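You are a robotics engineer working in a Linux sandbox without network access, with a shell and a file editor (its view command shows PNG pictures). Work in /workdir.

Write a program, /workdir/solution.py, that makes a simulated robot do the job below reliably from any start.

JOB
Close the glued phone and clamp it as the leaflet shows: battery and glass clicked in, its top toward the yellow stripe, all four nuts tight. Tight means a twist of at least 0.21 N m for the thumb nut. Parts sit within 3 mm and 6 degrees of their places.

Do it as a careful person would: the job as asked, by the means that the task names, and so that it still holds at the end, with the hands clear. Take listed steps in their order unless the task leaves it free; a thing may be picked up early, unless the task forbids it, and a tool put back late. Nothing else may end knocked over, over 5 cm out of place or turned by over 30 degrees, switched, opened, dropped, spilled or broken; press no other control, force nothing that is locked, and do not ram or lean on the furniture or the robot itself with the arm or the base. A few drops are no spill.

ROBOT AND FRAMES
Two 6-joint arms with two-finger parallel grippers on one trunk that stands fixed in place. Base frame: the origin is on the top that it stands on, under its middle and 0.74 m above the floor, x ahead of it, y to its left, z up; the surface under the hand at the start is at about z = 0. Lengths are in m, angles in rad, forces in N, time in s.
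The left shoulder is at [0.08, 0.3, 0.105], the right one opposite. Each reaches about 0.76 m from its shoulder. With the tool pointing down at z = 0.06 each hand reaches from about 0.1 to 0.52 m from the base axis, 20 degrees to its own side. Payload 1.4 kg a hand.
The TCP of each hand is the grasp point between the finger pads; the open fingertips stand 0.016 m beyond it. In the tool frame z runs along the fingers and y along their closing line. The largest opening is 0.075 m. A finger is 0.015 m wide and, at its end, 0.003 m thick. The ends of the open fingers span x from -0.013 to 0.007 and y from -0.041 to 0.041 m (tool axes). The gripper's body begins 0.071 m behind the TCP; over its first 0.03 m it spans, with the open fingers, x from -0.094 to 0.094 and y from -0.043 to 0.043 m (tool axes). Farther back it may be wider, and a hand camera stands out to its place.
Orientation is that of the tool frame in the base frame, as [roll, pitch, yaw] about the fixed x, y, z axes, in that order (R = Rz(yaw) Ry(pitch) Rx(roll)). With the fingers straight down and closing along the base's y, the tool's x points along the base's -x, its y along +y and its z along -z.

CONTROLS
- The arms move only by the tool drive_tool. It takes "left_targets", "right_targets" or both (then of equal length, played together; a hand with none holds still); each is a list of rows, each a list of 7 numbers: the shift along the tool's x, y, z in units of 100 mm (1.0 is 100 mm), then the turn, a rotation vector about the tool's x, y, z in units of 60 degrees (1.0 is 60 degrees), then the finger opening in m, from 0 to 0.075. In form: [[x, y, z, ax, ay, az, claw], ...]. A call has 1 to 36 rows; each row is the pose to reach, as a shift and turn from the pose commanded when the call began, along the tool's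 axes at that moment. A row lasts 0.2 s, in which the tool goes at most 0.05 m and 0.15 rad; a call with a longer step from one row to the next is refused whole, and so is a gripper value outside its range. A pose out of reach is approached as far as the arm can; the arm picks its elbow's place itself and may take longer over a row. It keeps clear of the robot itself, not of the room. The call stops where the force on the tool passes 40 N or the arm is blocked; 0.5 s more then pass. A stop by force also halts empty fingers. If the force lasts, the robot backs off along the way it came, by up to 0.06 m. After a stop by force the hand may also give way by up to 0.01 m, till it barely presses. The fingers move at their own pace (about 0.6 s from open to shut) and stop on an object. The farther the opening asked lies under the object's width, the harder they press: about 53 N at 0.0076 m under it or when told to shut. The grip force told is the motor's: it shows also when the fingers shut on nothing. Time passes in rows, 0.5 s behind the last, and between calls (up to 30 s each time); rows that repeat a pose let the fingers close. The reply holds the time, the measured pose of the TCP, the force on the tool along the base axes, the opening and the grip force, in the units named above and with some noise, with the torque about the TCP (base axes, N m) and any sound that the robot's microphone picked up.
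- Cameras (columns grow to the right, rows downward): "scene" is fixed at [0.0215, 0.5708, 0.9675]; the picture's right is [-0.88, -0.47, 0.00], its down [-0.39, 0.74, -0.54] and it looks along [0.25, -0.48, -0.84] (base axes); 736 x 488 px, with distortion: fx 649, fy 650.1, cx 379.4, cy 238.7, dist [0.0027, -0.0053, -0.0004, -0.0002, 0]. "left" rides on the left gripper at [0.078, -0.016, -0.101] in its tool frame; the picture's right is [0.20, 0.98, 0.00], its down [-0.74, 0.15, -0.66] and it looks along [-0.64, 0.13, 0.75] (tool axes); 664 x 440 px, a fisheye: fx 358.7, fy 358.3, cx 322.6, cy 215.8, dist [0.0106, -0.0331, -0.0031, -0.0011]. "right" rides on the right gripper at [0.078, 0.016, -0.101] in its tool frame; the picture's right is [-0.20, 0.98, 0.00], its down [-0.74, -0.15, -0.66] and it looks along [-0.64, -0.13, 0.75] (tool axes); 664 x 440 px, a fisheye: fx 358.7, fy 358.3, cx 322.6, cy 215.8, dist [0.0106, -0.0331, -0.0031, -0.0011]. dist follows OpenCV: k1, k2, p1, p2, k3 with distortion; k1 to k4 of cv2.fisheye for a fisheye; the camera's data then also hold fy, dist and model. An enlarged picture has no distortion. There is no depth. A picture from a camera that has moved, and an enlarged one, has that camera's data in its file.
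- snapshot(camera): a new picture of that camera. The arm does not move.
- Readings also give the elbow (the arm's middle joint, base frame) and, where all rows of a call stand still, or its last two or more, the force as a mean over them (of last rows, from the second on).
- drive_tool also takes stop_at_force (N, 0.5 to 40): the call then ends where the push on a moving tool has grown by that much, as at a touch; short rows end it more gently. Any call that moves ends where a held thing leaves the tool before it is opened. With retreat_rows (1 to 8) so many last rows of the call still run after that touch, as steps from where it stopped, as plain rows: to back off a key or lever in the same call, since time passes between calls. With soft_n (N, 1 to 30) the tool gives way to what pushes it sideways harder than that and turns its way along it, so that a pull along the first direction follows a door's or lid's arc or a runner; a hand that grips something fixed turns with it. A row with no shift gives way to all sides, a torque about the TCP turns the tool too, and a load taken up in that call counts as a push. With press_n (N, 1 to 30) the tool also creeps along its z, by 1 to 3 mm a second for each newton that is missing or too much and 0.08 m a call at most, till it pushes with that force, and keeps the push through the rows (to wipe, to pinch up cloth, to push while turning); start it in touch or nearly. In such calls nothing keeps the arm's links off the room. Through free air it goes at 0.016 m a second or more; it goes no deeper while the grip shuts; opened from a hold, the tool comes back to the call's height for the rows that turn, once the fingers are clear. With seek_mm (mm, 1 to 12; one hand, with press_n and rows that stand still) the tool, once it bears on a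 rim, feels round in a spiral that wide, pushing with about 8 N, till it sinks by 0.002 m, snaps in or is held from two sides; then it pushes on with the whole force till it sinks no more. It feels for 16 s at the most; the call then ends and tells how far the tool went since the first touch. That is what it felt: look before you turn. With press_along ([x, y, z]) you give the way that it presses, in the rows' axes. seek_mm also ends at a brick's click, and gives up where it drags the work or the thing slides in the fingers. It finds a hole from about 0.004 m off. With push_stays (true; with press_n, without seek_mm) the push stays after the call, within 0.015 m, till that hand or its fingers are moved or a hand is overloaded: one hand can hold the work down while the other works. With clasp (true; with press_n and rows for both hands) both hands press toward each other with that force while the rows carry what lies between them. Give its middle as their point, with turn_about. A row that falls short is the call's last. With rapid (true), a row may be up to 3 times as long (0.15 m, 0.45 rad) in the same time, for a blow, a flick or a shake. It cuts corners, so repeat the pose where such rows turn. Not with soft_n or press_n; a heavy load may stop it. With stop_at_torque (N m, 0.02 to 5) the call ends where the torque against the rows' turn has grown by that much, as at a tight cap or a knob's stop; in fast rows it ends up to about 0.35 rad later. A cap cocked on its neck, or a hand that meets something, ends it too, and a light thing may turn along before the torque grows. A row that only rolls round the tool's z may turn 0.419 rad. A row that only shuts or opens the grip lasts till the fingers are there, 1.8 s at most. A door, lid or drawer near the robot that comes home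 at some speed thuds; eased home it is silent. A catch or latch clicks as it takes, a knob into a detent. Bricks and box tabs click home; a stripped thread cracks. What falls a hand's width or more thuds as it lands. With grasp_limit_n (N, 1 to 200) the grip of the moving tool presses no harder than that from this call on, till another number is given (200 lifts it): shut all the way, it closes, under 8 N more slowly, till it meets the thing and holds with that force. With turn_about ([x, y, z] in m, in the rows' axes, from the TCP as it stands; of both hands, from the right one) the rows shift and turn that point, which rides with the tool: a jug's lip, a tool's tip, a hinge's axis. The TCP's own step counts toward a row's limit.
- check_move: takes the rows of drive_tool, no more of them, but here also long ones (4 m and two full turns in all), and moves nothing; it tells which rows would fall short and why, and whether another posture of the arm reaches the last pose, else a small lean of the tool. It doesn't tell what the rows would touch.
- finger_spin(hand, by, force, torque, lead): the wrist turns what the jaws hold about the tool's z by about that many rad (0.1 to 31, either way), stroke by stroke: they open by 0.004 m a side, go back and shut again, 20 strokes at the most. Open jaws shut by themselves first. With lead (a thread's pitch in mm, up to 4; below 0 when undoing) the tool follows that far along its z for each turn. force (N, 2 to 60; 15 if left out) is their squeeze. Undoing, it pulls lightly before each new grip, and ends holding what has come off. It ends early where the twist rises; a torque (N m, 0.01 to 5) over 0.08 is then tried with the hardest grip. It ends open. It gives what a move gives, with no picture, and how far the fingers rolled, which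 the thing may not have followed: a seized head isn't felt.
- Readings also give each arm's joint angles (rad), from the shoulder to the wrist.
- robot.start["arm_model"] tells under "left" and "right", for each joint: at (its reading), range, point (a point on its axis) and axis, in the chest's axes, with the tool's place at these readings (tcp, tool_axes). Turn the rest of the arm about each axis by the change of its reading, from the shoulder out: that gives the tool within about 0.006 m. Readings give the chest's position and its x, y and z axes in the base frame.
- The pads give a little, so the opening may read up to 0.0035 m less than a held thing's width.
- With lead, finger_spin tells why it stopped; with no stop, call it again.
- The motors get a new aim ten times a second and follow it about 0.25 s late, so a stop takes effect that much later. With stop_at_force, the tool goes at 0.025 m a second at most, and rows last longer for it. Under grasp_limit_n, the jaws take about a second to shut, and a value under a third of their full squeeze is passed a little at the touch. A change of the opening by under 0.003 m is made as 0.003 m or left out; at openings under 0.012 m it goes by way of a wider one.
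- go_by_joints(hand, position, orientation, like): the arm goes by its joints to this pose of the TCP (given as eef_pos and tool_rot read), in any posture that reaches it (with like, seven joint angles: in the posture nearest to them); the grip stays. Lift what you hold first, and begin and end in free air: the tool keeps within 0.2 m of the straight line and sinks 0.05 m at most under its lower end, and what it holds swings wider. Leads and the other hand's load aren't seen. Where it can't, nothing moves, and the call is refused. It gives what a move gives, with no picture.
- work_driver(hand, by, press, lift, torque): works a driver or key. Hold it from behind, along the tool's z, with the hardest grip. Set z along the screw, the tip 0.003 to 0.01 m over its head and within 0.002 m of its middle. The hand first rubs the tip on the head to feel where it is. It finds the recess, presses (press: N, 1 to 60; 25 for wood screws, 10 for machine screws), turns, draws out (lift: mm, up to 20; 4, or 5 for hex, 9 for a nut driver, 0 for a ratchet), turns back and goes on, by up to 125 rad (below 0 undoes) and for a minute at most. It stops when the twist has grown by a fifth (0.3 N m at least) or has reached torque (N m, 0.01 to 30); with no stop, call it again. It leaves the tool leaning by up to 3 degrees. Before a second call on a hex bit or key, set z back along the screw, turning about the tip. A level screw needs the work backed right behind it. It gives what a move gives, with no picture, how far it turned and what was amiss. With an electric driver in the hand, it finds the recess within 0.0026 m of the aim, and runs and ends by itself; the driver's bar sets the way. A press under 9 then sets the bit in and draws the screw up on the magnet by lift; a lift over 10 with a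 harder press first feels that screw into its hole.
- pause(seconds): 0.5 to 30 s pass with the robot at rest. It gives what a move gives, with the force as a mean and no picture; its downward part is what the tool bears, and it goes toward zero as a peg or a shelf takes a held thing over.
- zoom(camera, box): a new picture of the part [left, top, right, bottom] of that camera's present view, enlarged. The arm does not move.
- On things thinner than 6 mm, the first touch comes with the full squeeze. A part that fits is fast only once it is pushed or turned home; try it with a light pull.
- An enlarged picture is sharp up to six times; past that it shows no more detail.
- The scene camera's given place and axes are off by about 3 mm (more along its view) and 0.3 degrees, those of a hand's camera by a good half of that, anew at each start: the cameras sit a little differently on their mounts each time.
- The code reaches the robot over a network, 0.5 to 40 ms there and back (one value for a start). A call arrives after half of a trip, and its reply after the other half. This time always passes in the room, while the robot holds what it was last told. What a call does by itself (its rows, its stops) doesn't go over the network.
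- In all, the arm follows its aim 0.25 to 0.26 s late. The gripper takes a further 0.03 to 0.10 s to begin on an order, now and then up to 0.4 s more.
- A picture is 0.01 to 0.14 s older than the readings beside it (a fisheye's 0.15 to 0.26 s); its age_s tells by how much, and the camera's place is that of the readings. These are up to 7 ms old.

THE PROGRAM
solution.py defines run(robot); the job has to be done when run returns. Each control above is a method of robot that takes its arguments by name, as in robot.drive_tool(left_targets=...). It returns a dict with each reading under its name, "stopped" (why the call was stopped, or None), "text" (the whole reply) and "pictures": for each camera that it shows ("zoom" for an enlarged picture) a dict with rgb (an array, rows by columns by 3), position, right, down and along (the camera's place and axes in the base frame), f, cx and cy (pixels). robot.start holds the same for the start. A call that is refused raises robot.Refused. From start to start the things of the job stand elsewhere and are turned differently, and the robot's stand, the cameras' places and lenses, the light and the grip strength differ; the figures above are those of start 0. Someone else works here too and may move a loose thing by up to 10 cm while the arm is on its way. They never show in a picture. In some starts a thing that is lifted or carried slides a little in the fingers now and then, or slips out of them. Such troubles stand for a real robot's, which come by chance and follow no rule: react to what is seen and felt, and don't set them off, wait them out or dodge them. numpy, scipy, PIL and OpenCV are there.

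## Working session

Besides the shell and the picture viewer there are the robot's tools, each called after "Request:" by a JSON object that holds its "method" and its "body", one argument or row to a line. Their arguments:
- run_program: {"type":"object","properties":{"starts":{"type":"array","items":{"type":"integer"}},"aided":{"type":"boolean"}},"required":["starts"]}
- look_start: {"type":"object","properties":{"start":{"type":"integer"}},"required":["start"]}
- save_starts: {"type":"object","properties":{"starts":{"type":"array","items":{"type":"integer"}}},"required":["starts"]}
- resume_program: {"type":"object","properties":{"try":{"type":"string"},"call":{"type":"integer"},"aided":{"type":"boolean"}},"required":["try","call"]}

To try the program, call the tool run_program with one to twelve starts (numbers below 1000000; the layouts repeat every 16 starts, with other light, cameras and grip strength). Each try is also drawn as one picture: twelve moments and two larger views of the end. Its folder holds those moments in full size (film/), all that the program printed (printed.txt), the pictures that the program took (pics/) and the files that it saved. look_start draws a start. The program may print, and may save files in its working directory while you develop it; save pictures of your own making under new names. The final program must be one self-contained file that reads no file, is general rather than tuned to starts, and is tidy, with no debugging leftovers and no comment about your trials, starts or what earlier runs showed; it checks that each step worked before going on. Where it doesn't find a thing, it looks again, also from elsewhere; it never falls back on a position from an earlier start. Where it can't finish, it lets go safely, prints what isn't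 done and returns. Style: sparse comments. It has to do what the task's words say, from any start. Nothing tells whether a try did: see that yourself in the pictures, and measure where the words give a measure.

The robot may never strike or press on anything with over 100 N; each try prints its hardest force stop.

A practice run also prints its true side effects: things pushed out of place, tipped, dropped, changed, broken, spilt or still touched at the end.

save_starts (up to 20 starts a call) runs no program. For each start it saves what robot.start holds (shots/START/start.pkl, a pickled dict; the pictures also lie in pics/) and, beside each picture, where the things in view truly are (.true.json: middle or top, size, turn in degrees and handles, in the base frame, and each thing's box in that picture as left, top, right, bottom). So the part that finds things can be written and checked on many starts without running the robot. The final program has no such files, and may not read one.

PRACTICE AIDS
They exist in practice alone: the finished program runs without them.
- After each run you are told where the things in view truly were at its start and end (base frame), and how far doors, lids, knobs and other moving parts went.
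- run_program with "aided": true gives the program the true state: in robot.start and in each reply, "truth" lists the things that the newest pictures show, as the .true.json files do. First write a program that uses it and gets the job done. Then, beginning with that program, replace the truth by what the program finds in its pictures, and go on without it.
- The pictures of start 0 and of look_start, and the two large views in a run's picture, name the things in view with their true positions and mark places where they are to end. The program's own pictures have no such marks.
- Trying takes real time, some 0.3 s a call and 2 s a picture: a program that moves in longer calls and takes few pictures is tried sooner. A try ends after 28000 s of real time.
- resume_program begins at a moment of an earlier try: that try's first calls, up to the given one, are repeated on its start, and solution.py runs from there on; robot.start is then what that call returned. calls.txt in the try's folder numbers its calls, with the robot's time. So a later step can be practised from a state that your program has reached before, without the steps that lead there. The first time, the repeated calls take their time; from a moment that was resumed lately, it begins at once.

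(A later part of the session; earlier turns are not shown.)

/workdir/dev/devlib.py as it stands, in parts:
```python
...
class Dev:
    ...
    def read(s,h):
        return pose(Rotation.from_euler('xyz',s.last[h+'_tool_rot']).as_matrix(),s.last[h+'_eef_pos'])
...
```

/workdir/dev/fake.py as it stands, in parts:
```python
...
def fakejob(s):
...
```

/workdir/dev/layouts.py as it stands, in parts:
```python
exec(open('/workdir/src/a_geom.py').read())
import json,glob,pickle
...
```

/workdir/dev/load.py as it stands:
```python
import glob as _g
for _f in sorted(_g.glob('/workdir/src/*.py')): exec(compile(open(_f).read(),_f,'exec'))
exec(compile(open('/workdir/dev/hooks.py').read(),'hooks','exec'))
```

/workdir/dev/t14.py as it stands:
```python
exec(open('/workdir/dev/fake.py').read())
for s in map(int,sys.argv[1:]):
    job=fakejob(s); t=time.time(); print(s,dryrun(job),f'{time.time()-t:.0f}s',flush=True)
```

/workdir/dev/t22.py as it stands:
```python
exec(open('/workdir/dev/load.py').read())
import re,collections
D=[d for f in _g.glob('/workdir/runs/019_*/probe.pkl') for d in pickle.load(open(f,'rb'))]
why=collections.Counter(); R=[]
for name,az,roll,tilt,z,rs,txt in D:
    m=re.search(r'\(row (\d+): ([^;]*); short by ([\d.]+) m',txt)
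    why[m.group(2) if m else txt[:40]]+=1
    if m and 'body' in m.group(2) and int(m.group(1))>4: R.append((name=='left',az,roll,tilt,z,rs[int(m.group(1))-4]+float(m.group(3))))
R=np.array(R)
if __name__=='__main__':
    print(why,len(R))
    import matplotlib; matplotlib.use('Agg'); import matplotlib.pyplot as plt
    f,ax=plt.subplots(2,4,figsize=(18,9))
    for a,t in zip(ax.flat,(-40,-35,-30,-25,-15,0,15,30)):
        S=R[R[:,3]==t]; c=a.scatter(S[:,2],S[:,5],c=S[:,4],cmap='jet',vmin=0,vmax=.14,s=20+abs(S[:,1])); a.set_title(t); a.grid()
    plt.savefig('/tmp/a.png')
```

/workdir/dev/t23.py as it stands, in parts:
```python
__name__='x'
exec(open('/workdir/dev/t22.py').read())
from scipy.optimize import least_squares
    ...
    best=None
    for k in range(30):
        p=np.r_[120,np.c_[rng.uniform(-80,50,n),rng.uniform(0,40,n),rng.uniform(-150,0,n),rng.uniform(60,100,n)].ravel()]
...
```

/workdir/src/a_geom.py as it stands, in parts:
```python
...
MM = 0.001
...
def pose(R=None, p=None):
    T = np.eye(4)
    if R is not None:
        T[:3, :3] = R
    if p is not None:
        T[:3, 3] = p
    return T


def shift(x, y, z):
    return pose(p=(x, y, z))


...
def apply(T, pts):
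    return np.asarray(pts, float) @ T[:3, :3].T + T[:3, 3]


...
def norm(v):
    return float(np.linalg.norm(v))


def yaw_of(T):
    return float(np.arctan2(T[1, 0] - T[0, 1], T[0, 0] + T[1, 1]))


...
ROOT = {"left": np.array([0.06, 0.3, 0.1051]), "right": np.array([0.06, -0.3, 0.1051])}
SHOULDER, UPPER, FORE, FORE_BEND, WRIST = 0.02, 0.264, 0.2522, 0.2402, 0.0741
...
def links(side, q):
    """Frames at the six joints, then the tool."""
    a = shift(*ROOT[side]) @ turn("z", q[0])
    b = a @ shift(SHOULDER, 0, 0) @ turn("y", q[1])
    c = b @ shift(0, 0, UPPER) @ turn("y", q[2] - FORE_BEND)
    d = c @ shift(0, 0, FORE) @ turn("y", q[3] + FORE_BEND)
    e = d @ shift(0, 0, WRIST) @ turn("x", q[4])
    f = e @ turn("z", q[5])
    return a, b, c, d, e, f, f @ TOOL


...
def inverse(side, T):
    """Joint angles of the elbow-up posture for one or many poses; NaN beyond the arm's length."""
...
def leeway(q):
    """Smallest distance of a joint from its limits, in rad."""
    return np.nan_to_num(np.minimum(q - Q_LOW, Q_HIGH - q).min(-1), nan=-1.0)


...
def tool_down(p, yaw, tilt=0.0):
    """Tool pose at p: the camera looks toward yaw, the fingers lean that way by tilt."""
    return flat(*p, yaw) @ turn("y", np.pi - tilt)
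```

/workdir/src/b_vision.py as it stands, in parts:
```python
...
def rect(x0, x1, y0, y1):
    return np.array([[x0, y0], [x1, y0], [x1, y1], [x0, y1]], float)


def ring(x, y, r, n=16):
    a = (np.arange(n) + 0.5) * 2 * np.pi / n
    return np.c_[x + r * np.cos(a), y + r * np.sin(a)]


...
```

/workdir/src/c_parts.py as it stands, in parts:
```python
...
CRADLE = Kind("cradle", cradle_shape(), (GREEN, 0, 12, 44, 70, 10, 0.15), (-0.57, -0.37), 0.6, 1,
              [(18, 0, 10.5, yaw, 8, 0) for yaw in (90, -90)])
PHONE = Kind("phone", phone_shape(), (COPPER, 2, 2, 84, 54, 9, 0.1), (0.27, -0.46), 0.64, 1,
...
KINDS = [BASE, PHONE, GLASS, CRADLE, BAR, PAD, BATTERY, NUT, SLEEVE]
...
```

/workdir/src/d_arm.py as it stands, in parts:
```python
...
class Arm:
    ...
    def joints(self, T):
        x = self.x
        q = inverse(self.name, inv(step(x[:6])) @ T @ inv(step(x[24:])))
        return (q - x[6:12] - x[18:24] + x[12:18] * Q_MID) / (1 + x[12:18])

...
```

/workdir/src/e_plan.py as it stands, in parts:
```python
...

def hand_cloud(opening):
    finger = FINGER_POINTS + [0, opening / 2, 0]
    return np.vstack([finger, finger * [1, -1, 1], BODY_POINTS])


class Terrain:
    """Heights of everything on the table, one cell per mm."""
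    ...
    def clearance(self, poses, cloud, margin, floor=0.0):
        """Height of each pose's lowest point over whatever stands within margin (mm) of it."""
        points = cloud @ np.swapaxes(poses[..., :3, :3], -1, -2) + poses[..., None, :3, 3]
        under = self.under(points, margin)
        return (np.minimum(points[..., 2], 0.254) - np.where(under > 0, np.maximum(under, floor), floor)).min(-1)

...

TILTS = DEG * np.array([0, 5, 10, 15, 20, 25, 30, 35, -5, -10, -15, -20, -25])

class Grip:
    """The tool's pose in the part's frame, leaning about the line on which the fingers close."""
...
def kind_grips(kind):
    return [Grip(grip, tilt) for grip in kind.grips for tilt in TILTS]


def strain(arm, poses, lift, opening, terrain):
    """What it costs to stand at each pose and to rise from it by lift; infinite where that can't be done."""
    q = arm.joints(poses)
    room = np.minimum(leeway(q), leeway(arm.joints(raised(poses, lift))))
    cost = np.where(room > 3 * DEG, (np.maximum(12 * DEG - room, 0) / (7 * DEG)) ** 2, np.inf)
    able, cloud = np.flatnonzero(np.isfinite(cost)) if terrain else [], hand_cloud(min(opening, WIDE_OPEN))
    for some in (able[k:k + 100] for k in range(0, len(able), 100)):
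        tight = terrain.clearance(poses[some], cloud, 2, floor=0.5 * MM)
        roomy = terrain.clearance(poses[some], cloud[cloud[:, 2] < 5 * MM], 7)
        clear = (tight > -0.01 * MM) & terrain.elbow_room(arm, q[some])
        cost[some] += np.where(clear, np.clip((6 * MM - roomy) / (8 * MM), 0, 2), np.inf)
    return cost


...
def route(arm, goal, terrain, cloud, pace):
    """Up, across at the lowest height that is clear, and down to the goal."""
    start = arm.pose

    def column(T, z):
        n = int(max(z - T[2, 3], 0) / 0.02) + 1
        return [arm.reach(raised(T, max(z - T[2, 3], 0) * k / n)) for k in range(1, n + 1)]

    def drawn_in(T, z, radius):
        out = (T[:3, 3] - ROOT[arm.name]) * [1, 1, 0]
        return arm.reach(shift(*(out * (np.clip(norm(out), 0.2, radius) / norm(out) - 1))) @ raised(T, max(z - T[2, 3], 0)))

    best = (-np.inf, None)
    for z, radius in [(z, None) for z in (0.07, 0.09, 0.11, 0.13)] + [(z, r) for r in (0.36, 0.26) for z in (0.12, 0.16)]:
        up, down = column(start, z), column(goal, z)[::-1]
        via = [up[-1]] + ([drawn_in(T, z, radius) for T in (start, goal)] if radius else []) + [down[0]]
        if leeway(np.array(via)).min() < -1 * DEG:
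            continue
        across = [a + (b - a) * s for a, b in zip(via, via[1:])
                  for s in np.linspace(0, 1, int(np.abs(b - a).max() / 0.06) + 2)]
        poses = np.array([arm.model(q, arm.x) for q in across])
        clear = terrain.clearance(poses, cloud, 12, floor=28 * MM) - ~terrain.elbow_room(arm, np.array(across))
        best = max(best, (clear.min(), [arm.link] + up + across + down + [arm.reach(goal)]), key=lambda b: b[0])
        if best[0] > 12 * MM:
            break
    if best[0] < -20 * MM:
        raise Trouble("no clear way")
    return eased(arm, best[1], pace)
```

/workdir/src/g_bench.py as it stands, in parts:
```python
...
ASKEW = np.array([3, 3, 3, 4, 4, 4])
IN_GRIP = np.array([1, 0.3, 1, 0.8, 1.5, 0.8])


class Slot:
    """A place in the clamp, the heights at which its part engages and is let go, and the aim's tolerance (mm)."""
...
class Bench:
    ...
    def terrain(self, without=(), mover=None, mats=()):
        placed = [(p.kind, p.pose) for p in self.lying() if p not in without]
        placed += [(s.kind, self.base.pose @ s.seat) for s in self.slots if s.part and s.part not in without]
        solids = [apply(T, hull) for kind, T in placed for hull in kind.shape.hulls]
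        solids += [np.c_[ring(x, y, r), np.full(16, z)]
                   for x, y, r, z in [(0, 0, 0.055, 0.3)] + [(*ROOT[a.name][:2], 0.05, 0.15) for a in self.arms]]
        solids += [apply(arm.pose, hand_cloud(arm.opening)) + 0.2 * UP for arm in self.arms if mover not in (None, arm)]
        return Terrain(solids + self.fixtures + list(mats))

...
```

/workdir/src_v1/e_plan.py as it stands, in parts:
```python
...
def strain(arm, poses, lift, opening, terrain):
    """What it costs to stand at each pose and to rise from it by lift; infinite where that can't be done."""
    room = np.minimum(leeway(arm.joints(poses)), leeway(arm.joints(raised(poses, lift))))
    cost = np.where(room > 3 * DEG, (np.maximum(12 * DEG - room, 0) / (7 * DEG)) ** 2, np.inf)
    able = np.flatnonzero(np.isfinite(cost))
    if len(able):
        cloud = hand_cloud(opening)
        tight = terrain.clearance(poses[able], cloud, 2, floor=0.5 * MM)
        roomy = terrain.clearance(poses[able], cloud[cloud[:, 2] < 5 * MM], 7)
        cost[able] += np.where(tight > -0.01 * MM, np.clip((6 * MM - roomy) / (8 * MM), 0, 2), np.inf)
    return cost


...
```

View /workdir/start0/pics/000_scene.png

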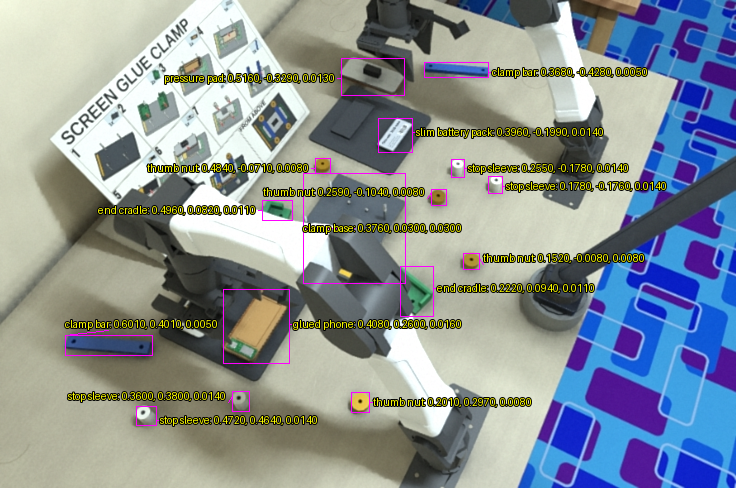

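```bash
cd /workdir; cat solution.py | head -40; cat > dev/t24.py <<'EOF'
__name__='x'
exec(open('/workdir/dev/t22.py').read())
from scipy.optimize import least_squares
print(why,len(R))
# frames in root-centred base axes
T=np.array([tool_down([r[5]*np.cos(r[1]*DEG),r[5]*np.sin(r[1]*DEG),r[4]],(r[1]+r[2])*DEG,r[3]*DEG)@shift(0,0,-TIP) for r in R])
Q=inverse('left',shift(0.06,0.3,0)@T)
sg=np.where(R[:,0]>0,1,-1)
def parts(p):
    h,a,b,c,ro,l,rs,hs,ru=p[:9]; S=p[9:].reshape(-1,4); C=np.vstack([S[:,:3],S[:,:3]*[1,-1,1]]); rad=np.r_[S[:,3],S[:,3]]
    X=C@np.swapaxes(T[:,:3,:3],1,2)+T[:,None,:3,3]*1000
    col=np.sqrt(X[...,0]**2+X[...,1]**2+np.maximum(X[...,2]-h,0)**2)-ro
    box=np.sqrt(np.maximum(abs(X[...,0])-a,0)**2+np.maximum(abs(X[...,1])-b,0)**2+np.maximum(X[...,2]-c,0)**2)
    ca,sa=np.cos(Q[:,:1]),np.sin(Q[:,:1]); u=X[...,0]*ca+X[...,1]*sa-20; v=-X[...,0]*sa+X[...,1]*ca; w=X[...,2]-105
    sh=np.sqrt(u**2+np.maximum(abs(v)-l,0)**2+w**2)-rs
    t=np.clip(u*np.sin(Q[:,1:2])+w*np.cos(Q[:,1:2]),0,264); up=np.sqrt((u-t*np.sin(Q[:,1:2]))**2+v**2+(w-t*np.cos(Q[:,1:2]))**2)-ru
    return np.stack([col,box,sh,up],1)-rad
def gap(p): return np.r_[parts(p).min((1,2)),0.01*(p[:9]-P0)]
P0=np.array([90,36,100,20,40,20,35,0,30.])
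rng=np.random.default_rng(0)
for n in (3,4,5):
    best=None
    for k in range(14):
        p=np.r_[P0+rng.normal(size=9)*5,np.c_[rng.uniform(-80,80,n),rng.uniform(0,40,n),rng.uniform(-150,0,n),rng.uniform(20,50,n)].ravel()]
        r=least_squares(gap,p,loss='soft_l1',f_scale=2,max_nfev=80)
        if best is None or r.cost<best.cost: best=r
    print(n,best.x[:9].round(),best.x[9:].reshape(-1,4).round().tolist(),np.percentile(best.fun,[1,5,25,50,75,95,99]),flush=True)
    G=parts(best.x); print(collections.Counter((int(i//(2*n)),int(i%n)) for i in G.reshape(len(G),-1).argmin(1)))
o=np.argsort(-abs(best.fun[:len(R)]))[:14]; print(np.c_[R[o,:4],R[o,4:]*1000,best.fun[o]].round())
EOF
time python3 dev/t24.py
```

```text
exec(open('/workdir/dev/load.py').read())
import re
def run(robot):
    job=Job(robot); data=[]; rng=np.random.default_rng(int(abs(robot.start['left_eef_pos'][0])*1e4))
    for k in range(330):
        arm=job.arms[k%2]; root=ROOT[arm.name]*[1,1,0]
        az=rng.uniform(-100,100); roll=rng.uniform(-112,112); tilt=rng.choice([-40,-35,-30,-25,-15,0,0,15,30]); z=rng.choice([0.004,0.012,0.03,0.06,0.1,0.14])
        P=lambda r: tool_down(root+[r*np.cos(az*DEG),r*np.sin(az*DEG),z],(az+roll)*DEG,tilt*DEG)@shift(0,0,-TIP)
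        rs=np.arange(0.24,0.03,-0.01); ok=leeway(inverse(arm.name,np.array([P(r) for r in rs])))>0
        if ok.sum()<4: continue
        rs=rs[ok]; A=P(rs[0]); q0,q1=inverse(arm.name,arm.command),inverse(arm.name,A)
        way=[forward(arm.name,q0+(q1-q0)*s) for s in (.25,.5,.75)]+[P(r) for r in rs]
        rows=[[*map(float,unstep(inv(arm.command)@X)/(UNITS*([100]*3+[60]*3))),0.04] for X in way]
        try: txt=robot.check_move(**{arm.name+'_targets':rows})['text']
        except robot.Refused as e: txt='REF '+str(e)
        data.append((arm.name,az,roll,tilt,z,rs,txt))
    pickle.dump(data,open('probe.pkl','wb'))
Counter({"the arm would meet the robot's body": 457, 'every row is in reach': 98, 'joint 6 at its end (1 is at the shoulder)': 11, 'joint 4 at its end (1 is at the shoulder)': 1}) 432
3 [ 89. 106. 140. 124.  -4.  58.  -8.  -0.  18.] [[118.0, 10.0, -126.0, 0.0], [-16.0, 72.0, 2.0, 0.0], [69.0, 85.0, 36.0, 0.0]] [-0. -0. -0. -0. -0. -0.  0.]
Counter({(1, 2): 384, (1, 0): 33, (1, 1): 15})
4 [ 94. 135. 174. 100. -12.  -3.  32.  -5.   9.] [[-1.0, 63.0, -72.0, 0.0], [120.0, 17.0, -116.0, -0.0], [11.0, 75.0, 51.0, 0.0], [5.0, 70.0, -18.0, 0.0]] [-0.14 -0.01 -0.01 -0.01 -0.01 -0.    0.39]
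Counter({(1, 3): 356, (1, 2): 65, (1, 1): 5, (1, 0): 3, (2, 1): 2, (3, 1): 1})
5 [ 94. 139. 272.  90. -36.  53.  65.   5.  44.] [[43.0, 24.0, -78.0, -53.0], [143.0, 13.0, -155.0, -37.0], [-37.0, 32.0, -62.0, 0.0], [12.0, 79.0, -3.0, -65.0], [-9.0, 125.0, 76.0, 0.0]] [-0.26 -0.   -0.   -0.   -0.   -0.    0.39]
Counter({(1, 4): 421, (2, 1): 10, (1, 2): 1})
[[  1.  23.  -9.  30.  60. 218.   4.]
 [  1.  16.  -6.  15.   4. 201.  -1.]
 [  1.  -9. -15.  15.   4. 198.  -1.]
 [  0.   5.  11.  15.   4. 199.  -0.]
 [  0.   8. -12.  30.  12. 195.   0.]
 [  0. -71.  -2.  15.   4. 199.  -0.]
 [  0.  -8.   7.  30.   4. 211.  -0.]
 [  1.   8.  -7.  30.   4. 211.  -0.]
 [  1. -60.  18.  30.   4. 232.  -0.]
 [  0. -57.  26.  30.  30. 200.  -0.]
 [  0. -72.  34.  30.  30. 158.   0.]
 [  1.  35. -49.  30.   4. 172.   0.]
 [  0.  -1.  16.   0.  12. 163.   0.]
 [  0.  63.  33. -15.  12. 132.  -0.]]
real	0m15.139s
user	0m29.653s
sys	0m0.312s
```

```bash
cd /workdir; python3 - <<'EOF'
import re
s=open('dev/t24.py').read()
s=s.replace("""    box=np.sqrt(np.maximum(abs(X[...,0])-a,0)**2+np.maximum(abs(X[...,1])-b,0)**2+np.maximum(X[...,2]-c,0)**2)
""","""    dd=np.stack([abs(X[...,0])-a,abs(X[...,1])-b,X[...,2]-c]); box=np.linalg.norm(np.maximum(dd,0),axis=0)+np.minimum(dd.max(0),0)
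""")
s=s.replace("0.01*(p[:9]-P0)]","0.1*(p[:9]-P0)]")
s=s.replace("r=least_squares(gap,p,loss='soft_l1',f_scale=2,max_nfev=80)","lo=np.r_[[-100]*9,[-120,-1,-220,0]*n]; hi=np.r_[[200]*9,[130,70,30,90]*n]; r=least_squares(gap,np.clip(p,lo+1,hi-1),bounds=(lo,hi),loss='soft_l1',f_scale=2,max_nfev=80)")
s=s.replace("range(14)","range(30)")
open('dev/t24.py','w').write(s)
EOF
time OMP_NUM_THREADS=1 python3 dev/t24.py
```

```text
Counter({"the arm would meet the robot's body": 457, 'every row is in reach': 98, 'joint 6 at its end (1 is at the shoulder)': 11, 'joint 4 at its end (1 is at the shoulder)': 1}) 432
3 [ 90.  12.  83.  54.   7. -10.  25.   0.   5.] [[-17.0, 36.0, -60.0, 61.0], [111.0, 19.0, -110.0, 24.0], [-1.0, 36.0, -3.0, 38.0]] [-16.42 -11.51  -2.76  -0.01   2.83  15.33  26.46]
Counter({(2, 0): 121, (1, 2): 99, (3, 1): 74, (1, 0): 58, (2, 2): 49, (2, 1): 27, (1, 1): 4})
4 [90. 13. 84. 56. 18. 44. -2.  0. 22.] [[-55.0, 41.0, -63.0, 52.0], [0.0, 37.0, -3.0, 36.0], [-3.0, 51.0, -60.0, 41.0], [94.0, 21.0, -132.0, 30.0]] [-26.76 -16.18  -2.31   0.1    2.19   7.94  20.69]
Counter({(3, 3): 132, (1, 1): 89, (3, 2): 84, (3, 1): 50, (1, 2): 28, (1, 0): 23, (3, 0): 13, (2, 3): 7, (2, 1): 3, (1, 3): 2, (2, 2): 1})
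5 [89.  8. 78. 56. 11. 20.  2. -0. 16.] [[99.0, 65.0, -109.0, 2.0], [-53.0, 42.0, -63.0, 57.0], [128.0, 18.0, -138.0, 10.0], [-2.0, 52.0, -61.0, 47.0], [1.0, 38.0, -3.0, 41.0]] [-15.55  -9.79  -2.15  -0.16   2.13   8.02  20.82]
Counter({(1, 4): 94, (3, 3): 85, (3, 2): 81, (3, 4): 52, (3, 0): 37, (1, 3): 32, (1, 1): 23, (3, 1): 14, (0, 2): 4, (2, 4): 2, (0, 4): 2, (2, 0): 2, (2, 3): 2, (1, 0): 1, (1, 2): 1})
[[   1.  -83.  -84.    0.   60.  240.   84.]
 [   1.  -59. -109.  -40.  100.  226.   61.]
 [   0.   59.  100.  -40.   60.  228.   58.]
 [   0.   73.   66.  -25.  100.  165.   43.]
 [   1.  -53.  -82.  -40.    4.  180.   24.]
 [   1.  -82.  -51.    0.   60.  108.  -17.]
 [   0.   -8.  -31.  -35.    4.   64.  -16.]
 [   0.   90.  -79.    0.   60.  124.  -16.]
 [   1.  -19.   40.  -40.    4.   55.  -16.]
 [   0.  -57.  -24.  -15.   60.   92.  -16.]
 [   1.   -1.  -22.    0.    4.  164.   16.]
 [   0.  -15.   41.   15.   12.  145.   16.]
 [   1.  -77.  103.    0.   60.  126.  -15.]
 [   0.  -72.   34.   30.   30.  158.   14.]]
real	0m31.416s
user	0m30.603s
sys	0m0.776s
```

```bash
cd /workdir; cat > dev/t24.py <<'EOF'
__name__='x'
exec(open('/workdir/dev/t22.py').read())
from scipy.optimize import least_squares
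R=R[~((R[:,5]>0.16)&(abs(R[:,2])>60)&(R[:,3]<=0)&((R[:,4]>0.05)|(R[:,3]<-30)))]
F=[(name=='left',az,roll,tilt,z,rs[-1]) for name,az,roll,tilt,z,rs,txt in D if 'every row' in txt]
n0=len(R); R=np.vstack([R,F])
T=np.array([tool_down([r[5]*np.cos(r[1]*DEG),r[5]*np.sin(r[1]*DEG),r[4]],(r[1]+r[2])*DEG,r[3]*DEG)@shift(0,0,-TIP) for r in R])
Q=inverse('left',shift(0.06,0.3,0)@T)
def parts(p):
    a,b,c,u0,ru,sl=p[:6]; S=p[6:].reshape(-1,4); C=np.vstack([S[:,:3],S[:,:3]*[1,-1,1]]); rad=np.r_[S[:,3],S[:,3]]
    X=C@np.swapaxes(T[:,:3,:3],1,2)+T[:,None,:3,3]*1000
    dd=np.stack([abs(X[...,0])-a,abs(X[...,1])-b+sl/100*(X[...,2]-20),X[...,2]-c]); box=np.linalg.norm(np.maximum(dd,0),axis=0)+np.minimum(dd.max(0),0)
    ca,sa=np.cos(Q[:,:1]),np.sin(Q[:,:1]); u=X[...,0]*ca+X[...,1]*sa-20; v=-X[...,0]*sa+X[...,1]*ca; w=X[...,2]-105
    t=np.clip(u*np.sin(Q[:,1:2])+w*np.cos(Q[:,1:2]),u0,264); up=np.sqrt((u-t*np.sin(Q[:,1:2]))**2+v**2+(w-t*np.cos(Q[:,1:2]))**2)-ru
    return np.stack([box,up],1)-rad
def gap(p):
    g=parts(p).min((1,2)); g[n0:]=np.minimum(g[n0:],0); return np.r_[g,0.3*(p[:6]-P0)]
P0=np.array([36,100,70,0,30.,0])
rng=np.random.default_rng(0)
G0=np.array([[0,37,0,15],[-55,41,-63,30],[-3,45,-60,25],[94,21,-120,20],[-20,40,-30,20],[60,21,-90,20],[-44,0,-130,45]],float)
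for n in (4,5,6,7):
    best=None
    for k in range(25):
        p=np.r_[P0+rng.normal(size=6)*5,(G0[:n]+rng.normal(size=(n,4))*10).ravel()]
        lo=np.r_[[-100]*6,[-120,-1,-220,0]*n]; hi=np.r_[[200]*6,[130,70,30,90]*n]; r=least_squares(gap,np.clip(p,lo+1,hi-1),bounds=(lo,hi),loss='soft_l1',f_scale=2,max_nfev=80)
        if best is None or r.cost<best.cost: best=r
    print(n,best.x[:6].round(),best.x[6:].reshape(-1,4).round().tolist(),np.percentile(best.fun[:n0],[1,5,25,50,75,95,99]),flush=True)
    G=parts(best.x)[:n0]; print(collections.Counter((int(i//(2*n)),int(i%n)) for i in G.reshape(len(G),-1).argmin(1)))
o=np.argsort(-abs(best.fun[:len(R)]))[:10]; print(np.c_[R[o,:4],R[o,4:]*1000,best.fun[o]].round())
EOF
time OMP_NUM_THREADS=1 python3 dev/t24.py
```

```text
4 [ 17.  80.  51. -10.  23. -18.] [[1.0, 38.0, -1.0, 31.0], [-57.0, 47.0, -57.0, 42.0], [-3.0, 50.0, -53.0, 38.0], [120.0, 23.0, -127.0, 7.0]] [-16.01  -9.73  -1.97   0.11   1.95  10.04  25.07]
Counter({(1, 3): 115, (1, 2): 104, (0, 0): 82, (1, 0): 51, (0, 2): 38, (0, 1): 18, (1, 1): 14, (0, 3): 2})
5 [ 18.  80.  52. -10.  23. -20.] [[2.0, 40.0, -0.0, 30.0], [-58.0, 45.0, -62.0, 43.0], [-2.0, 51.0, -55.0, 36.0], [121.0, 23.0, -127.0, 7.0], [-31.0, 54.0, -23.0, 22.0]] [-16.01  -9.78  -1.86   0.02   2.08  10.07  25.35]
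Counter({(1, 3): 116, (1, 2): 97, (0, 0): 83, (1, 0): 49, (0, 2): 34, (0, 1): 15, (1, 4): 10, (1, 1): 9, (0, 4): 9, (0, 3): 2})
6 [ 14.  76.  47. -13.  17. -23.] [[1.0, 39.0, -0.0, 36.0], [-59.0, 48.0, -59.0, 46.0], [-2.0, 51.0, -53.0, 42.0], [128.0, 16.0, -134.0, 8.0], [-30.0, 56.0, -20.0, 25.0], [106.0, 57.0, -96.0, 0.0]] [-12.2   -8.36  -1.96   0.05   1.99   6.56  14.76]
Counter({(1, 2): 92, (0, 0): 79, (1, 3): 76, (1, 5): 57, (1, 0): 41, (0, 2): 33, (0, 1): 15, (1, 4): 10, (1, 1): 9, (0, 4): 9, (0, 5): 2, (0, 3): 1})
7 [  8.  74.  48.  -9.  13. -16.] [[130.0, 38.0, -113.0, 1.0], [-57.0, 48.0, -57.0, 51.0], [-3.0, 51.0, -55.0, 47.0], [111.0, 0.0, -132.0, 23.0], [-0.0, 37.0, -4.0, 43.0], [93.0, 66.0, -104.0, 3.0], [-6.0, 70.0, -207.0, 50.0]] [-11.41  -5.93  -1.89  -0.01   1.94   6.56  10.66]
Counter({(1, 2): 89, (0, 4): 86, (1, 4): 53, (1, 0): 53, (1, 3): 47, (0, 2): 32, (1, 5): 29, (0, 1): 19, (1, 1): 14, (0, 5): 1, (0, 0): 1})
[[  1. -28.  48. -15.  30.  85. -13.]
 [  0. -72.  34.  30.  30. 158.  13.]
 [  0. -15.  41.  15.  12. 145.  13.]
 [  0. -99.  -3. -40.   4.  84. -12.]
 [  0. -57. -24. -15.  60.  92. -12.]
 [  1. -82. -51.   0.  60. 108. -11.]
 [  0.  90. -79.   0.  60. 124. -11.]
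 [  0.  66. -65. -40.   4.  64. -11.]
 [  1.  35. -49.  30.   4. 172.  11.]
 [  1. -77. 103.   0.  60. 126. -11.]]
real	0m38.958s
user	0m34.983s
sys	0m3.963s
```

```bash
cd /workdir; python3 - <<'EOF'
import re
def sub(f,a,b):
    s=open(f).read(); assert s.count(a)==1,(f,a,s.count(a)); open(f,'w').write(s.replace(a,b))
sub('src/a_geom.py','''    T = np.eye(4)
    T[i, i] = T[j, j] = np.cos(a)
    T[j, i] = np.sin(a)
    T[i, j] = -T[j, i]
''','''    T = np.zeros(np.shape(a) + (4, 4)) + np.eye(4)
    T[..., i, i] = T[..., j, j] = np.cos(a)
    T[..., j, i] = np.sin(a)
    T[..., i, j] = -T[..., j, i]
''')
sub('src/a_geom.py','''    """Frames at the six joints, then the tool."""
''','''    """Frames at the six joints, then the tool, for one or many postures."""
    q = np.transpose(q)
''')
sub('src/e_plan.py','''def hand_cloud(opening):''','''# The robot keeps these balls on its hand (x, y, z, radius) out of these boxes (x, y, half sizes) and off its upper arm.
GUARD_BALLS = MM * np.array([(x, g * y, z, r) for g in (1, -1) for x, y, z, r in
                             [(1, 38, -1, 31), (-57, 47, -57, 42), (-3, 50, -53, 38), (120, 23, -127, 7)]])
GUARD_BOXES = MM * np.array([(60, 300, 17, 83, 51), (60, -300, 17, 83, 51), (0, 0, 25, 25, 400)])


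def guard_room(side, q):
    """How far the hand is from where the robot would stop it for its own sake."""
    _, shoulder, *_, tool = links(side, q)
    balls = GUARD_BALLS[:, :3] @ np.swapaxes(tool[:, :3, :3], 1, 2) + tool[:, None, :3, 3]
    local = (balls - shoulder[:, None, :3, 3]) @ shoulder[:, :3, :3]
    local[..., 2] -= np.clip(local[..., 2], -10 * MM, UPPER)
    gaps = [np.linalg.norm(local, axis=-1) - 23 * MM]
    for x, y, *size in GUARD_BOXES:
        gaps.append(np.linalg.norm(np.maximum(np.abs(balls - [x, y, 0]) - size, 0), axis=-1))
    return (np.min(gaps, 0) - GUARD_BALLS[:, 3]).min(-1)


def hand_cloud(opening):''')
sub('src/e_plan.py','-5, -10, -15, -20, -25])','-5, -10, -15, -20, -25, -30, -35])')
sub('src/e_plan.py','''    able, cloud = np.flatnonzero(np.isfinite(cost)) if terrain else [], hand_cloud(min(opening, WIDE_OPEN))
''','''    able = np.flatnonzero(np.isfinite(cost))
    guard = guard_room(arm.name, q[able])
    cost[able] += np.where(guard > 2 * MM, (np.maximum(24 * MM - guard, 0) / (8 * MM)) ** 2, np.inf)
    able, cloud = np.flatnonzero(np.isfinite(cost)) if terrain else [], hand_cloud(min(opening, WIDE_OPEN))
''')
sub('src/e_plan.py','''        best = max(best, (clear.min(),''','''        clear = np.minimum(clear, 4 * guard_room(arm.name, np.array(across)))
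        best = max(best, (clear.min(),''')
sub('src/g_bench.py','''        solids += [np.c_[ring(x, y, r), np.full(16, z)]
                   for x, y, r, z in [(0, 0, 0.055, 0.3)] + [(*ROOT[a.name][:2], 0.05, 0.15) for a in self.arms]]
''','''        solids += [MM * np.c_[outline, np.full(len(outline), z)] for outline, z in OWN_BODY]
''')
sub('src/g_bench.py','''IN_GRIP = np.array([1, 0.3, 1, 0.8, 1.5, 0.8])
''','''IN_GRIP = np.array([1, 0.3, 1, 0.8, 1.5, 0.8])
OWN_BODY = [(ring(0, 0, 55), 300)] + [solid for y in (-300, 300) for solid in
                                      [(ring(60, y, 36), 130), (rect(24, 96, y - 100, y + 100), 20)]]
''')
EOF
OMP_NUM_THREADS=1 python3 dev/t14.py 10 13 15 0 1; cat dev/t21.py
```

```text
10 >crar25/4.7 slel-30/5.8 nutl0/0.0[110 230@0] nutr0/0.0[105 234@0] nutl5/0.1[155 214@-5] nutl15/2.9[110 150@-25] 3s
13 CRADLE barr10/1.1 nutl0/0.0[175 234@0] nutl0/0.0[189 225@-5] nutr0/0.0[90 244@-5] nutr5/0.2[124 214@-5] 2s
15 >crar0/3.3 phol15/1.5 >glal0/3.6 slel30/2.9 >barl0/4.3 nutr0/0.0[205 234@0] nutr0/0.0[214 214@0] nutl15/0.7[84 155@-29] >nutl-30/10.4 nutr15/0.7[94 140@-25] 4s
0 cral15/1.0 barl20/2.2 nutl0/0.0[100 225@-5] nutr0/0.0[220 230@0] nutl10/0.3[105 205@-5] nutr15/0.7[90 144@-29] 2s
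1 >crar35/5.1 >phor5/4.8 phor0/1.1 >glal0/3.5 slel25/1.9 >barl0/4.2 nutr0/0.0[110 234@-5] nutr0/0.0[90 244@-5] nutr0/0.1[230 230@0] nutr5/1.4[155 214@-5] 4s
exec(open('/workdir/dev/fake.py').read())
def plot(job,hl=()):
    t=job.terrain(mats=job.mats); im=cv2.applyColorMap(np.clip(t.height.astype(int)*4+30*(t.height>0),0,255).astype('u1'),cv2.COLORMAP_VIRIDIS)[...,::-1].copy()
    for p in hl: cv2.circle(im,tuple(int(v) for v in ((p.pose[:2,3]-t.corner)/MM)[::-1]),50,(255,0,0),2)
    return im[150:950,200:1700][::-1,::-1]
ims=[]
_c=Planner.choose
def choose(self,kind):
    m=_c(self,kind)
    if not m:
        parts=[p for p in self.lying() if p.kind is kind]; ims.append(plot(self,parts))
        for p in parts:
            f=lambda d:[(a.name[0],round(g.tilt/DEG),round(c[0],1)) for (a,g),c in d.items()]
            print(kind.name,p.pose[:3,3],yaw_of(p.pose)/DEG,'takes',f(self.takes(p,self.terrain(without=[p]))),'free',f(self.takes(p,None)))
        for s in self.slots:
            if s.kind is kind and not s.part: print(' slot',self.above(s,0)[:3,3],'gives',f(self.gives(s,self.terrain())),'free',f(self.gives(s,None)))
    return m
Planner.choose=choose
for s in map(int,sys.argv[1:]):
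    job=fakejob(s); print(s,job.leaflet[:3,3]); dryrun(job)
tile(ims,'/tmp/a.png',2,900,480)
```

```bash
cd /workdir; cat > dev/ed.py <<'EOF'
def sub(f,a,b,n=1):
    f='/workdir/'+f; s=open(f).read(); assert s.count(a)==n,(f,a,s.count(a)); open(f,'w').write(s.replace(a,b))
EOF
python3 - <<'EOF'
exec(open('dev/ed.py').read())
sub('src/c_parts.py','[(18, 0, 10.5, yaw, 8, 0) for yaw in (90, -90)])','[(18, 0, 10.5, yaw, 8, 0) for yaw in (90, -90)] + [(1, y, 10.5, 180, 6.3, 2) for y in (-32.85, 32.85)])')
sub('src/e_plan.py','''    return [Grip(grip, tilt) for grip in kind.grips for tilt in TILTS]
''','''    itself, grips = Terrain(kind.shape.hulls), [Grip(grip, tilt) for grip in kind.grips for tilt in TILTS]
    return [grip for grip in grips if itself.clearance(grip.pose, hand_cloud(grip.width + 5 * MM), 1, floor=-1.0) > 0]
''')
sub('src/e_plan.py','''np.where(under > 0, np.maximum(under, floor), floor)''','''np.where(under > 0, np.maximum(under, floor), floor)''')
EOF
cat > /tmp/x.py <<'EOF'
exec(open('/workdir/dev/load.py').read())
for k in KINDS[1:]: print(k.name,len(k.grips)*len(TILTS),len(kind_grips(k)),[round(g.tilt/DEG) for g in kind_grips(k)] if k is CRADLE else '')
EOF
python3 /tmp/x.py; OMP_NUM_THREADS=1 python3 dev/t14.py 0 1 2 3 4 5 6 7 8 9 10 11 12 13 14 15
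```

```text
phone 60 60 
glass 30 30 
cradle 60 48 [0, 5, 10, 15, 20, 25, 30, 35, -5, -10, -15, -20, 0, 5, 10, 15, 20, 25, 30, 35, -5, -10, -15, -20, 0, 5, 10, 15, 20, -5, -10, -15, -20, -25, -30, -35, 0, 5, 10, 15, 20, -5, -10, -15, -20, -25, -30, -35]
bar 45 45 
pad 30 30 
battery 15 15 
nut 15 15 
sleeve 15 15 
0 cral15/1.0 barl20/2.2 nutl0/0.0[100 225@-5] nutr0/0.0[220 230@0] nutl10/0.3[105 205@-5] nutr15/0.7[90 144@-29] 3s
1 >cral0/4.2 >phor5/4.8 phor0/1.1 >glal0/3.5 slel25/1.9 >barl0/4.2 nutr0/0.0[110 234@-5] nutr0/0.0[90 244@-5] nutr0/0.1[230 230@0] nutr5/1.4[155 214@-5] 5s
2 phor30/3.3 >glal0/3.5 sler-15/1.1 slel25/1.9 ?sleeve >barl0/4.6 barr10/1.1 nutr0/0.0[105 230@-5] nutr5/0.1[140 230@-5] nutl20/1.2[90 210@-5] >nutr-20/4.7 nutr20/1.2[100 115@-29] 4s
3 cral20/1.2 barl15/1.8 nutl0/0.0[225 225@0] nutr5/0.1[115 234@0] nutl10/0.4[124 155@-10] nutr15/0.7[94 140@-29] 2s
4 phor20/1.2 >glal-10/3.8 ?sleeve barl30/3.8 nutr0/0.0[110 234@-5] nutr0/0.0[94 249@-10] nutr5/0.1[94 214@-5] nutr15/0.7[90 180@-10] 3s
5 >cral-15/4.6 ?sleeve barr25/2.9 nutr0/0.0[94 255@-14] nutr0/0.0[115 239@-10] nutr15/0.7[189 249@-20] >nutl0/3.2 nutr0/0.0[100 220@0] 4s
6 crar15/1.9 barr-10/2.1 nutl0/0.0[110 234@-5] nutl0/0.0[220 220@0] nutr5/0.1[115 205@-5] nutr25/1.9[105 140@-29] 3s
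7 >crar0/4.3 cral25/2.0 phol-10/1.5 slel-20/2.5 ?sleeve ?sleeve barl20/2.4 nutr0/0.1[230 230@0] nutl10/0.3[165 210@-5] nutl15/0.7[84 130@-29] >nutr-25/7.5 nutr15/0.9[110 124@-25] 3s
8 crar0/4.0 padr20/1.8 nutl0/0.0[110 234@-5] nutr0/0.0[90 255@-14] nutr0/0.0[100 255@-10] nutr20/1.2[110 165@-10] 3s
9 phor-5/1.4 >glar-15/4.0 sler30/2.8 >barl0/4.1 nutr0/0.0[115 234@0] nutr0/0.0[94 220@-5] nutr0/0.5[94 230@-5] nutr15/0.7[105 214@-5] 3s
10 >crar25/4.7 slel-30/5.8 nutl0/0.0[110 230@0] nutr0/0.0[105 234@0] nutl5/0.1[155 214@-5] nutl15/2.9[110 150@-25] 4s
11 glal30/3.2 >slel0/3.5 barr30/3.8 barr-5/4.7 nutr0/0.0[100 255@-10] nutr0/0.0[115 239@-10] nutl30/3.8[65 214@0] ?nut 5s
12 crar15/1.0 phol20/1.2 glal20/1.2 nutr0/0.0[90 249@-10] nutr0/0.0[230 230@0] nutr0/0.0[100 220@0] nutl5/0.2[144 230@-10] 3s
13 CRADLE barr10/1.1 nutl0/0.0[175 234@0] nutl0/0.0[189 225@-5] nutr0/0.0[90 244@-5] nutr5/0.2[124 214@-5] 3s
14 >crar0/3.2 batr20/1.2 padr25/1.9 barr15/1.9 nutl0/0.0[234 239@-10] nutl-5/0.3[220 220@-5] nutr25/1.9[84 234@-5] >nutr0/3.4 nutl5/0.1[225 225@0] 3s
15 >crar0/3.3 phol15/1.5 >glal0/3.6 slel30/2.9 >barl0/4.3 nutr0/0.0[205 234@0] nutr0/0.0[214 214@0] nutl15/0.7[84 155@-29] >nutl-30/10.4 nutr15/0.7[94 140@-25] 4s
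```

```bash
cd /workdir; cat > /tmp/x.py <<'EOF'
exec(open('/workdir/dev/fake.py').read())
job=fakejob(13); p=min((p for p in job.parts if p.kind is CRADLE),key=lambda p:p.pose[0,3]); print(p.pose[:3,3],yaw_of(p.pose)/DEG)
te=job.terrain(without=[p])
for arm in job.arms:
  for g in kind_grips(CRADLE):
    T=p.pose@g.pose; q=arm.joints(T[None]); 
    if leeway(q)[0]>-0.1: print(arm.name,np.round(apply(g.pose,[0,0,TIP])*1000),round(g.tilt/DEG),(q[0]/DEG).round(),round(leeway(q)[0]/DEG),guard_room(arm.name,q)*1000,te.clearance(T[None],hand_cloud(g.width+ROOM),2)*1000)
EOF
python3 /tmp/x.py
```

```text
[ 0.15 -0.32  0.  ] 170.0
left [18.  0. 14.] 35 [-81.  65.  30.  51.  11.  15.] -2 [-14.16] [-46.55]
right [18.  0. 11.] 0 [-41. -45. 154.  71.   0.  59.] 17 [-39.11] [-45.5]
right [18.  0. 11.] 5 [-31. -48. 154.  72.   5.  69.] 16 [-37.92] [-46.7]
right [18.  0. 11.] 10 [-19. -50. 154.  74.  10.  81.] 14 [-37.18] [-48.45]
right [18.  0. 12.] 15 [ -6. -49. 154.  76.  15.  94.] 12 [-36.94] [-48.67]
right [18.  0. 12.] 20 [  7. -46. 153.  78.  19. 108.] 10 [-36.61] [-48.08]
right [18.  0. 13.] 25 [ 18. -41. 153.  80.  22. 120.] -2 [-35.35] [-46.73]
right [18.  0. 11.] -5 [-49. -40. 154.  69.  -4.  51.] 18 [-41.02] [-47.39]
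right [18.  0. 11.] -10 [-56. -35. 154.  68.  -7.  44.] 19 [-42.02] [-48.45]
right [18.  0. 12.] -15 [-61. -29. 153.  68.  -9.  38.] 20 [-41.3] [-48.67]
right [18.  0. 12.] -20 [-65. -22. 152.  67. -11.  33.] 21 [-38.66] [-48.08]
right [18.  0. 11.] 0 [ 22. -45. 154.  70.  -0. -58.] 18 [-39.69] [-45.5]
right [18.  0. 11.] 5 [ 12. -48. 154.  72.  -5. -68.] 16 [-38.5] [-46.7]
right [18.  0. 11.] 10 [ -0. -50. 154.  74. -10. -80.] 14 [-37.69] [-48.45]
right [18.  0. 12.] 15 [-13. -49. 154.  76. -15. -93.] 12 [-37.38] [-48.67]
right [18.  0. 12.] 20 [ -26.  -46.  153.   78.  -19. -107.] 10 [-37.06] [-48.08]
right [18.  0. 13.] 25 [ -37.  -41.  153.   80.  -22. -119.] -1 [-35.88] [-50.11]
right [18.  0. 11.] -5 [ 30. -40. 154.  69.   4. -50.] 19 [-41.5] [-48.68]
right [18.  0. 11.] -10 [ 36. -34. 153.  68.   7. -43.] 20 [-42.24] [-48.45]
right [18.  0. 12.] -15 [ 41. -28. 153.  68.   9. -38.] 20 [-41.18] [-48.67]
right [18.  0. 12.] -20 [ 45. -22. 152.  67.  11. -33.] 21 [-38.21] [-48.08]
right [  1. -33.  11.] 0 [  4. -28. 148.  60.   0.  14.] 26 [-4.15] [-25.5]
right [  1. -33.  11.] 5 [  6. -35. 150.  60.   1.  16.] 24 [4.] [-34.09]
right [  1. -33.  11.] 10 [  8. -42. 152.  60.   3.  18.] 22 [1.83] [-43.34]
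right [  1. -33.  12.] 15 [ 12. -49. 154.  61.   5.  21.] 20 [-2.29] [-53.16]
right [  1. -33.  12.] 20 [ 16. -56. 156.  62.   9.  25.] 19 [-4.92] [-63.49]
right [  1. -33.  11.] -5 [  3. -22. 146.  61.  -1.  13.] 27 [-12.09] [-19.28]
right [  1. -33.  11.] -10 [  2. -15. 143.  62.  -2.  11.] 26 [-18.43] [-13.82]
right [  1. -33.  12.] -15 [  1.  -9. 141.  63.  -3.  10.] 25 [-20.49] [-6.57]
right [  1. -33.  12.] -20 [ -0.  -3. 138.  65.  -3.   9.] 23 [-16.98] [1.49]
right [  1. -33.  13.] -25 [ -1.   3. 136.  67.  -4.   8.] 21 [-11.38] [10.5]
right [  1. -33.  13.] -30 [ -1.   8. 133.  69.  -4.   8.] 19 [-5.54] [10.5]
right [  1. -33.  14.] -35 [ -2.  14. 130.  71.  -5.   7.] 17 [-0.01] [10.5]
right [ 1. 33. 11.] 0 [-24. -28. 148.  60.  -0. -14.] 26 [-4.97] [-25.5]
right [ 1. 33. 11.] 5 [-25. -35. 151.  60.  -1. -15.] 24 [3.19] [-34.09]
right [ 1. 33. 11.] 10 [-28. -42. 153.  60.  -3. -17.] 22 [2.16] [-43.34]
right [ 1. 33. 12.] 15 [-31. -49. 154.  61.  -5. -20.] 20 [-1.95] [-53.16]
right [ 1. 33. 12.] 20 [-35. -56. 156.  62.  -8. -24.] 19 [-4.57] [-63.49]
right [ 1. 33. 11.] -5 [-22. -22. 146.  61.   1. -12.] 27 [-13.04] [-19.28]
right [ 1. 33. 11.] -10 [-21. -15. 143.  62.   2. -11.] 26 [-19.64] [-13.82]
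right [ 1. 33. 12.] -15 [-20.  -9. 141.  63.   3. -10.] 25 [-21.7] [-6.57]
right [ 1. 33. 12.] -20 [-19.  -3. 138.  65.   3.  -9.] 23 [-17.67] [1.49]
right [ 1. 33. 13.] -25 [-19.   2. 136.  67.   4.  -8.] 21 [-11.74] [10.5]
right [ 1. 33. 13.] -30 [-18.   8. 133.  69.   4.  -7.] 19 [-5.75] [10.5]
right [ 1. 33. 14.] -35 [-18.  14. 131.  71.   5.  -7.] 17 [-0.12] [10.5]
```

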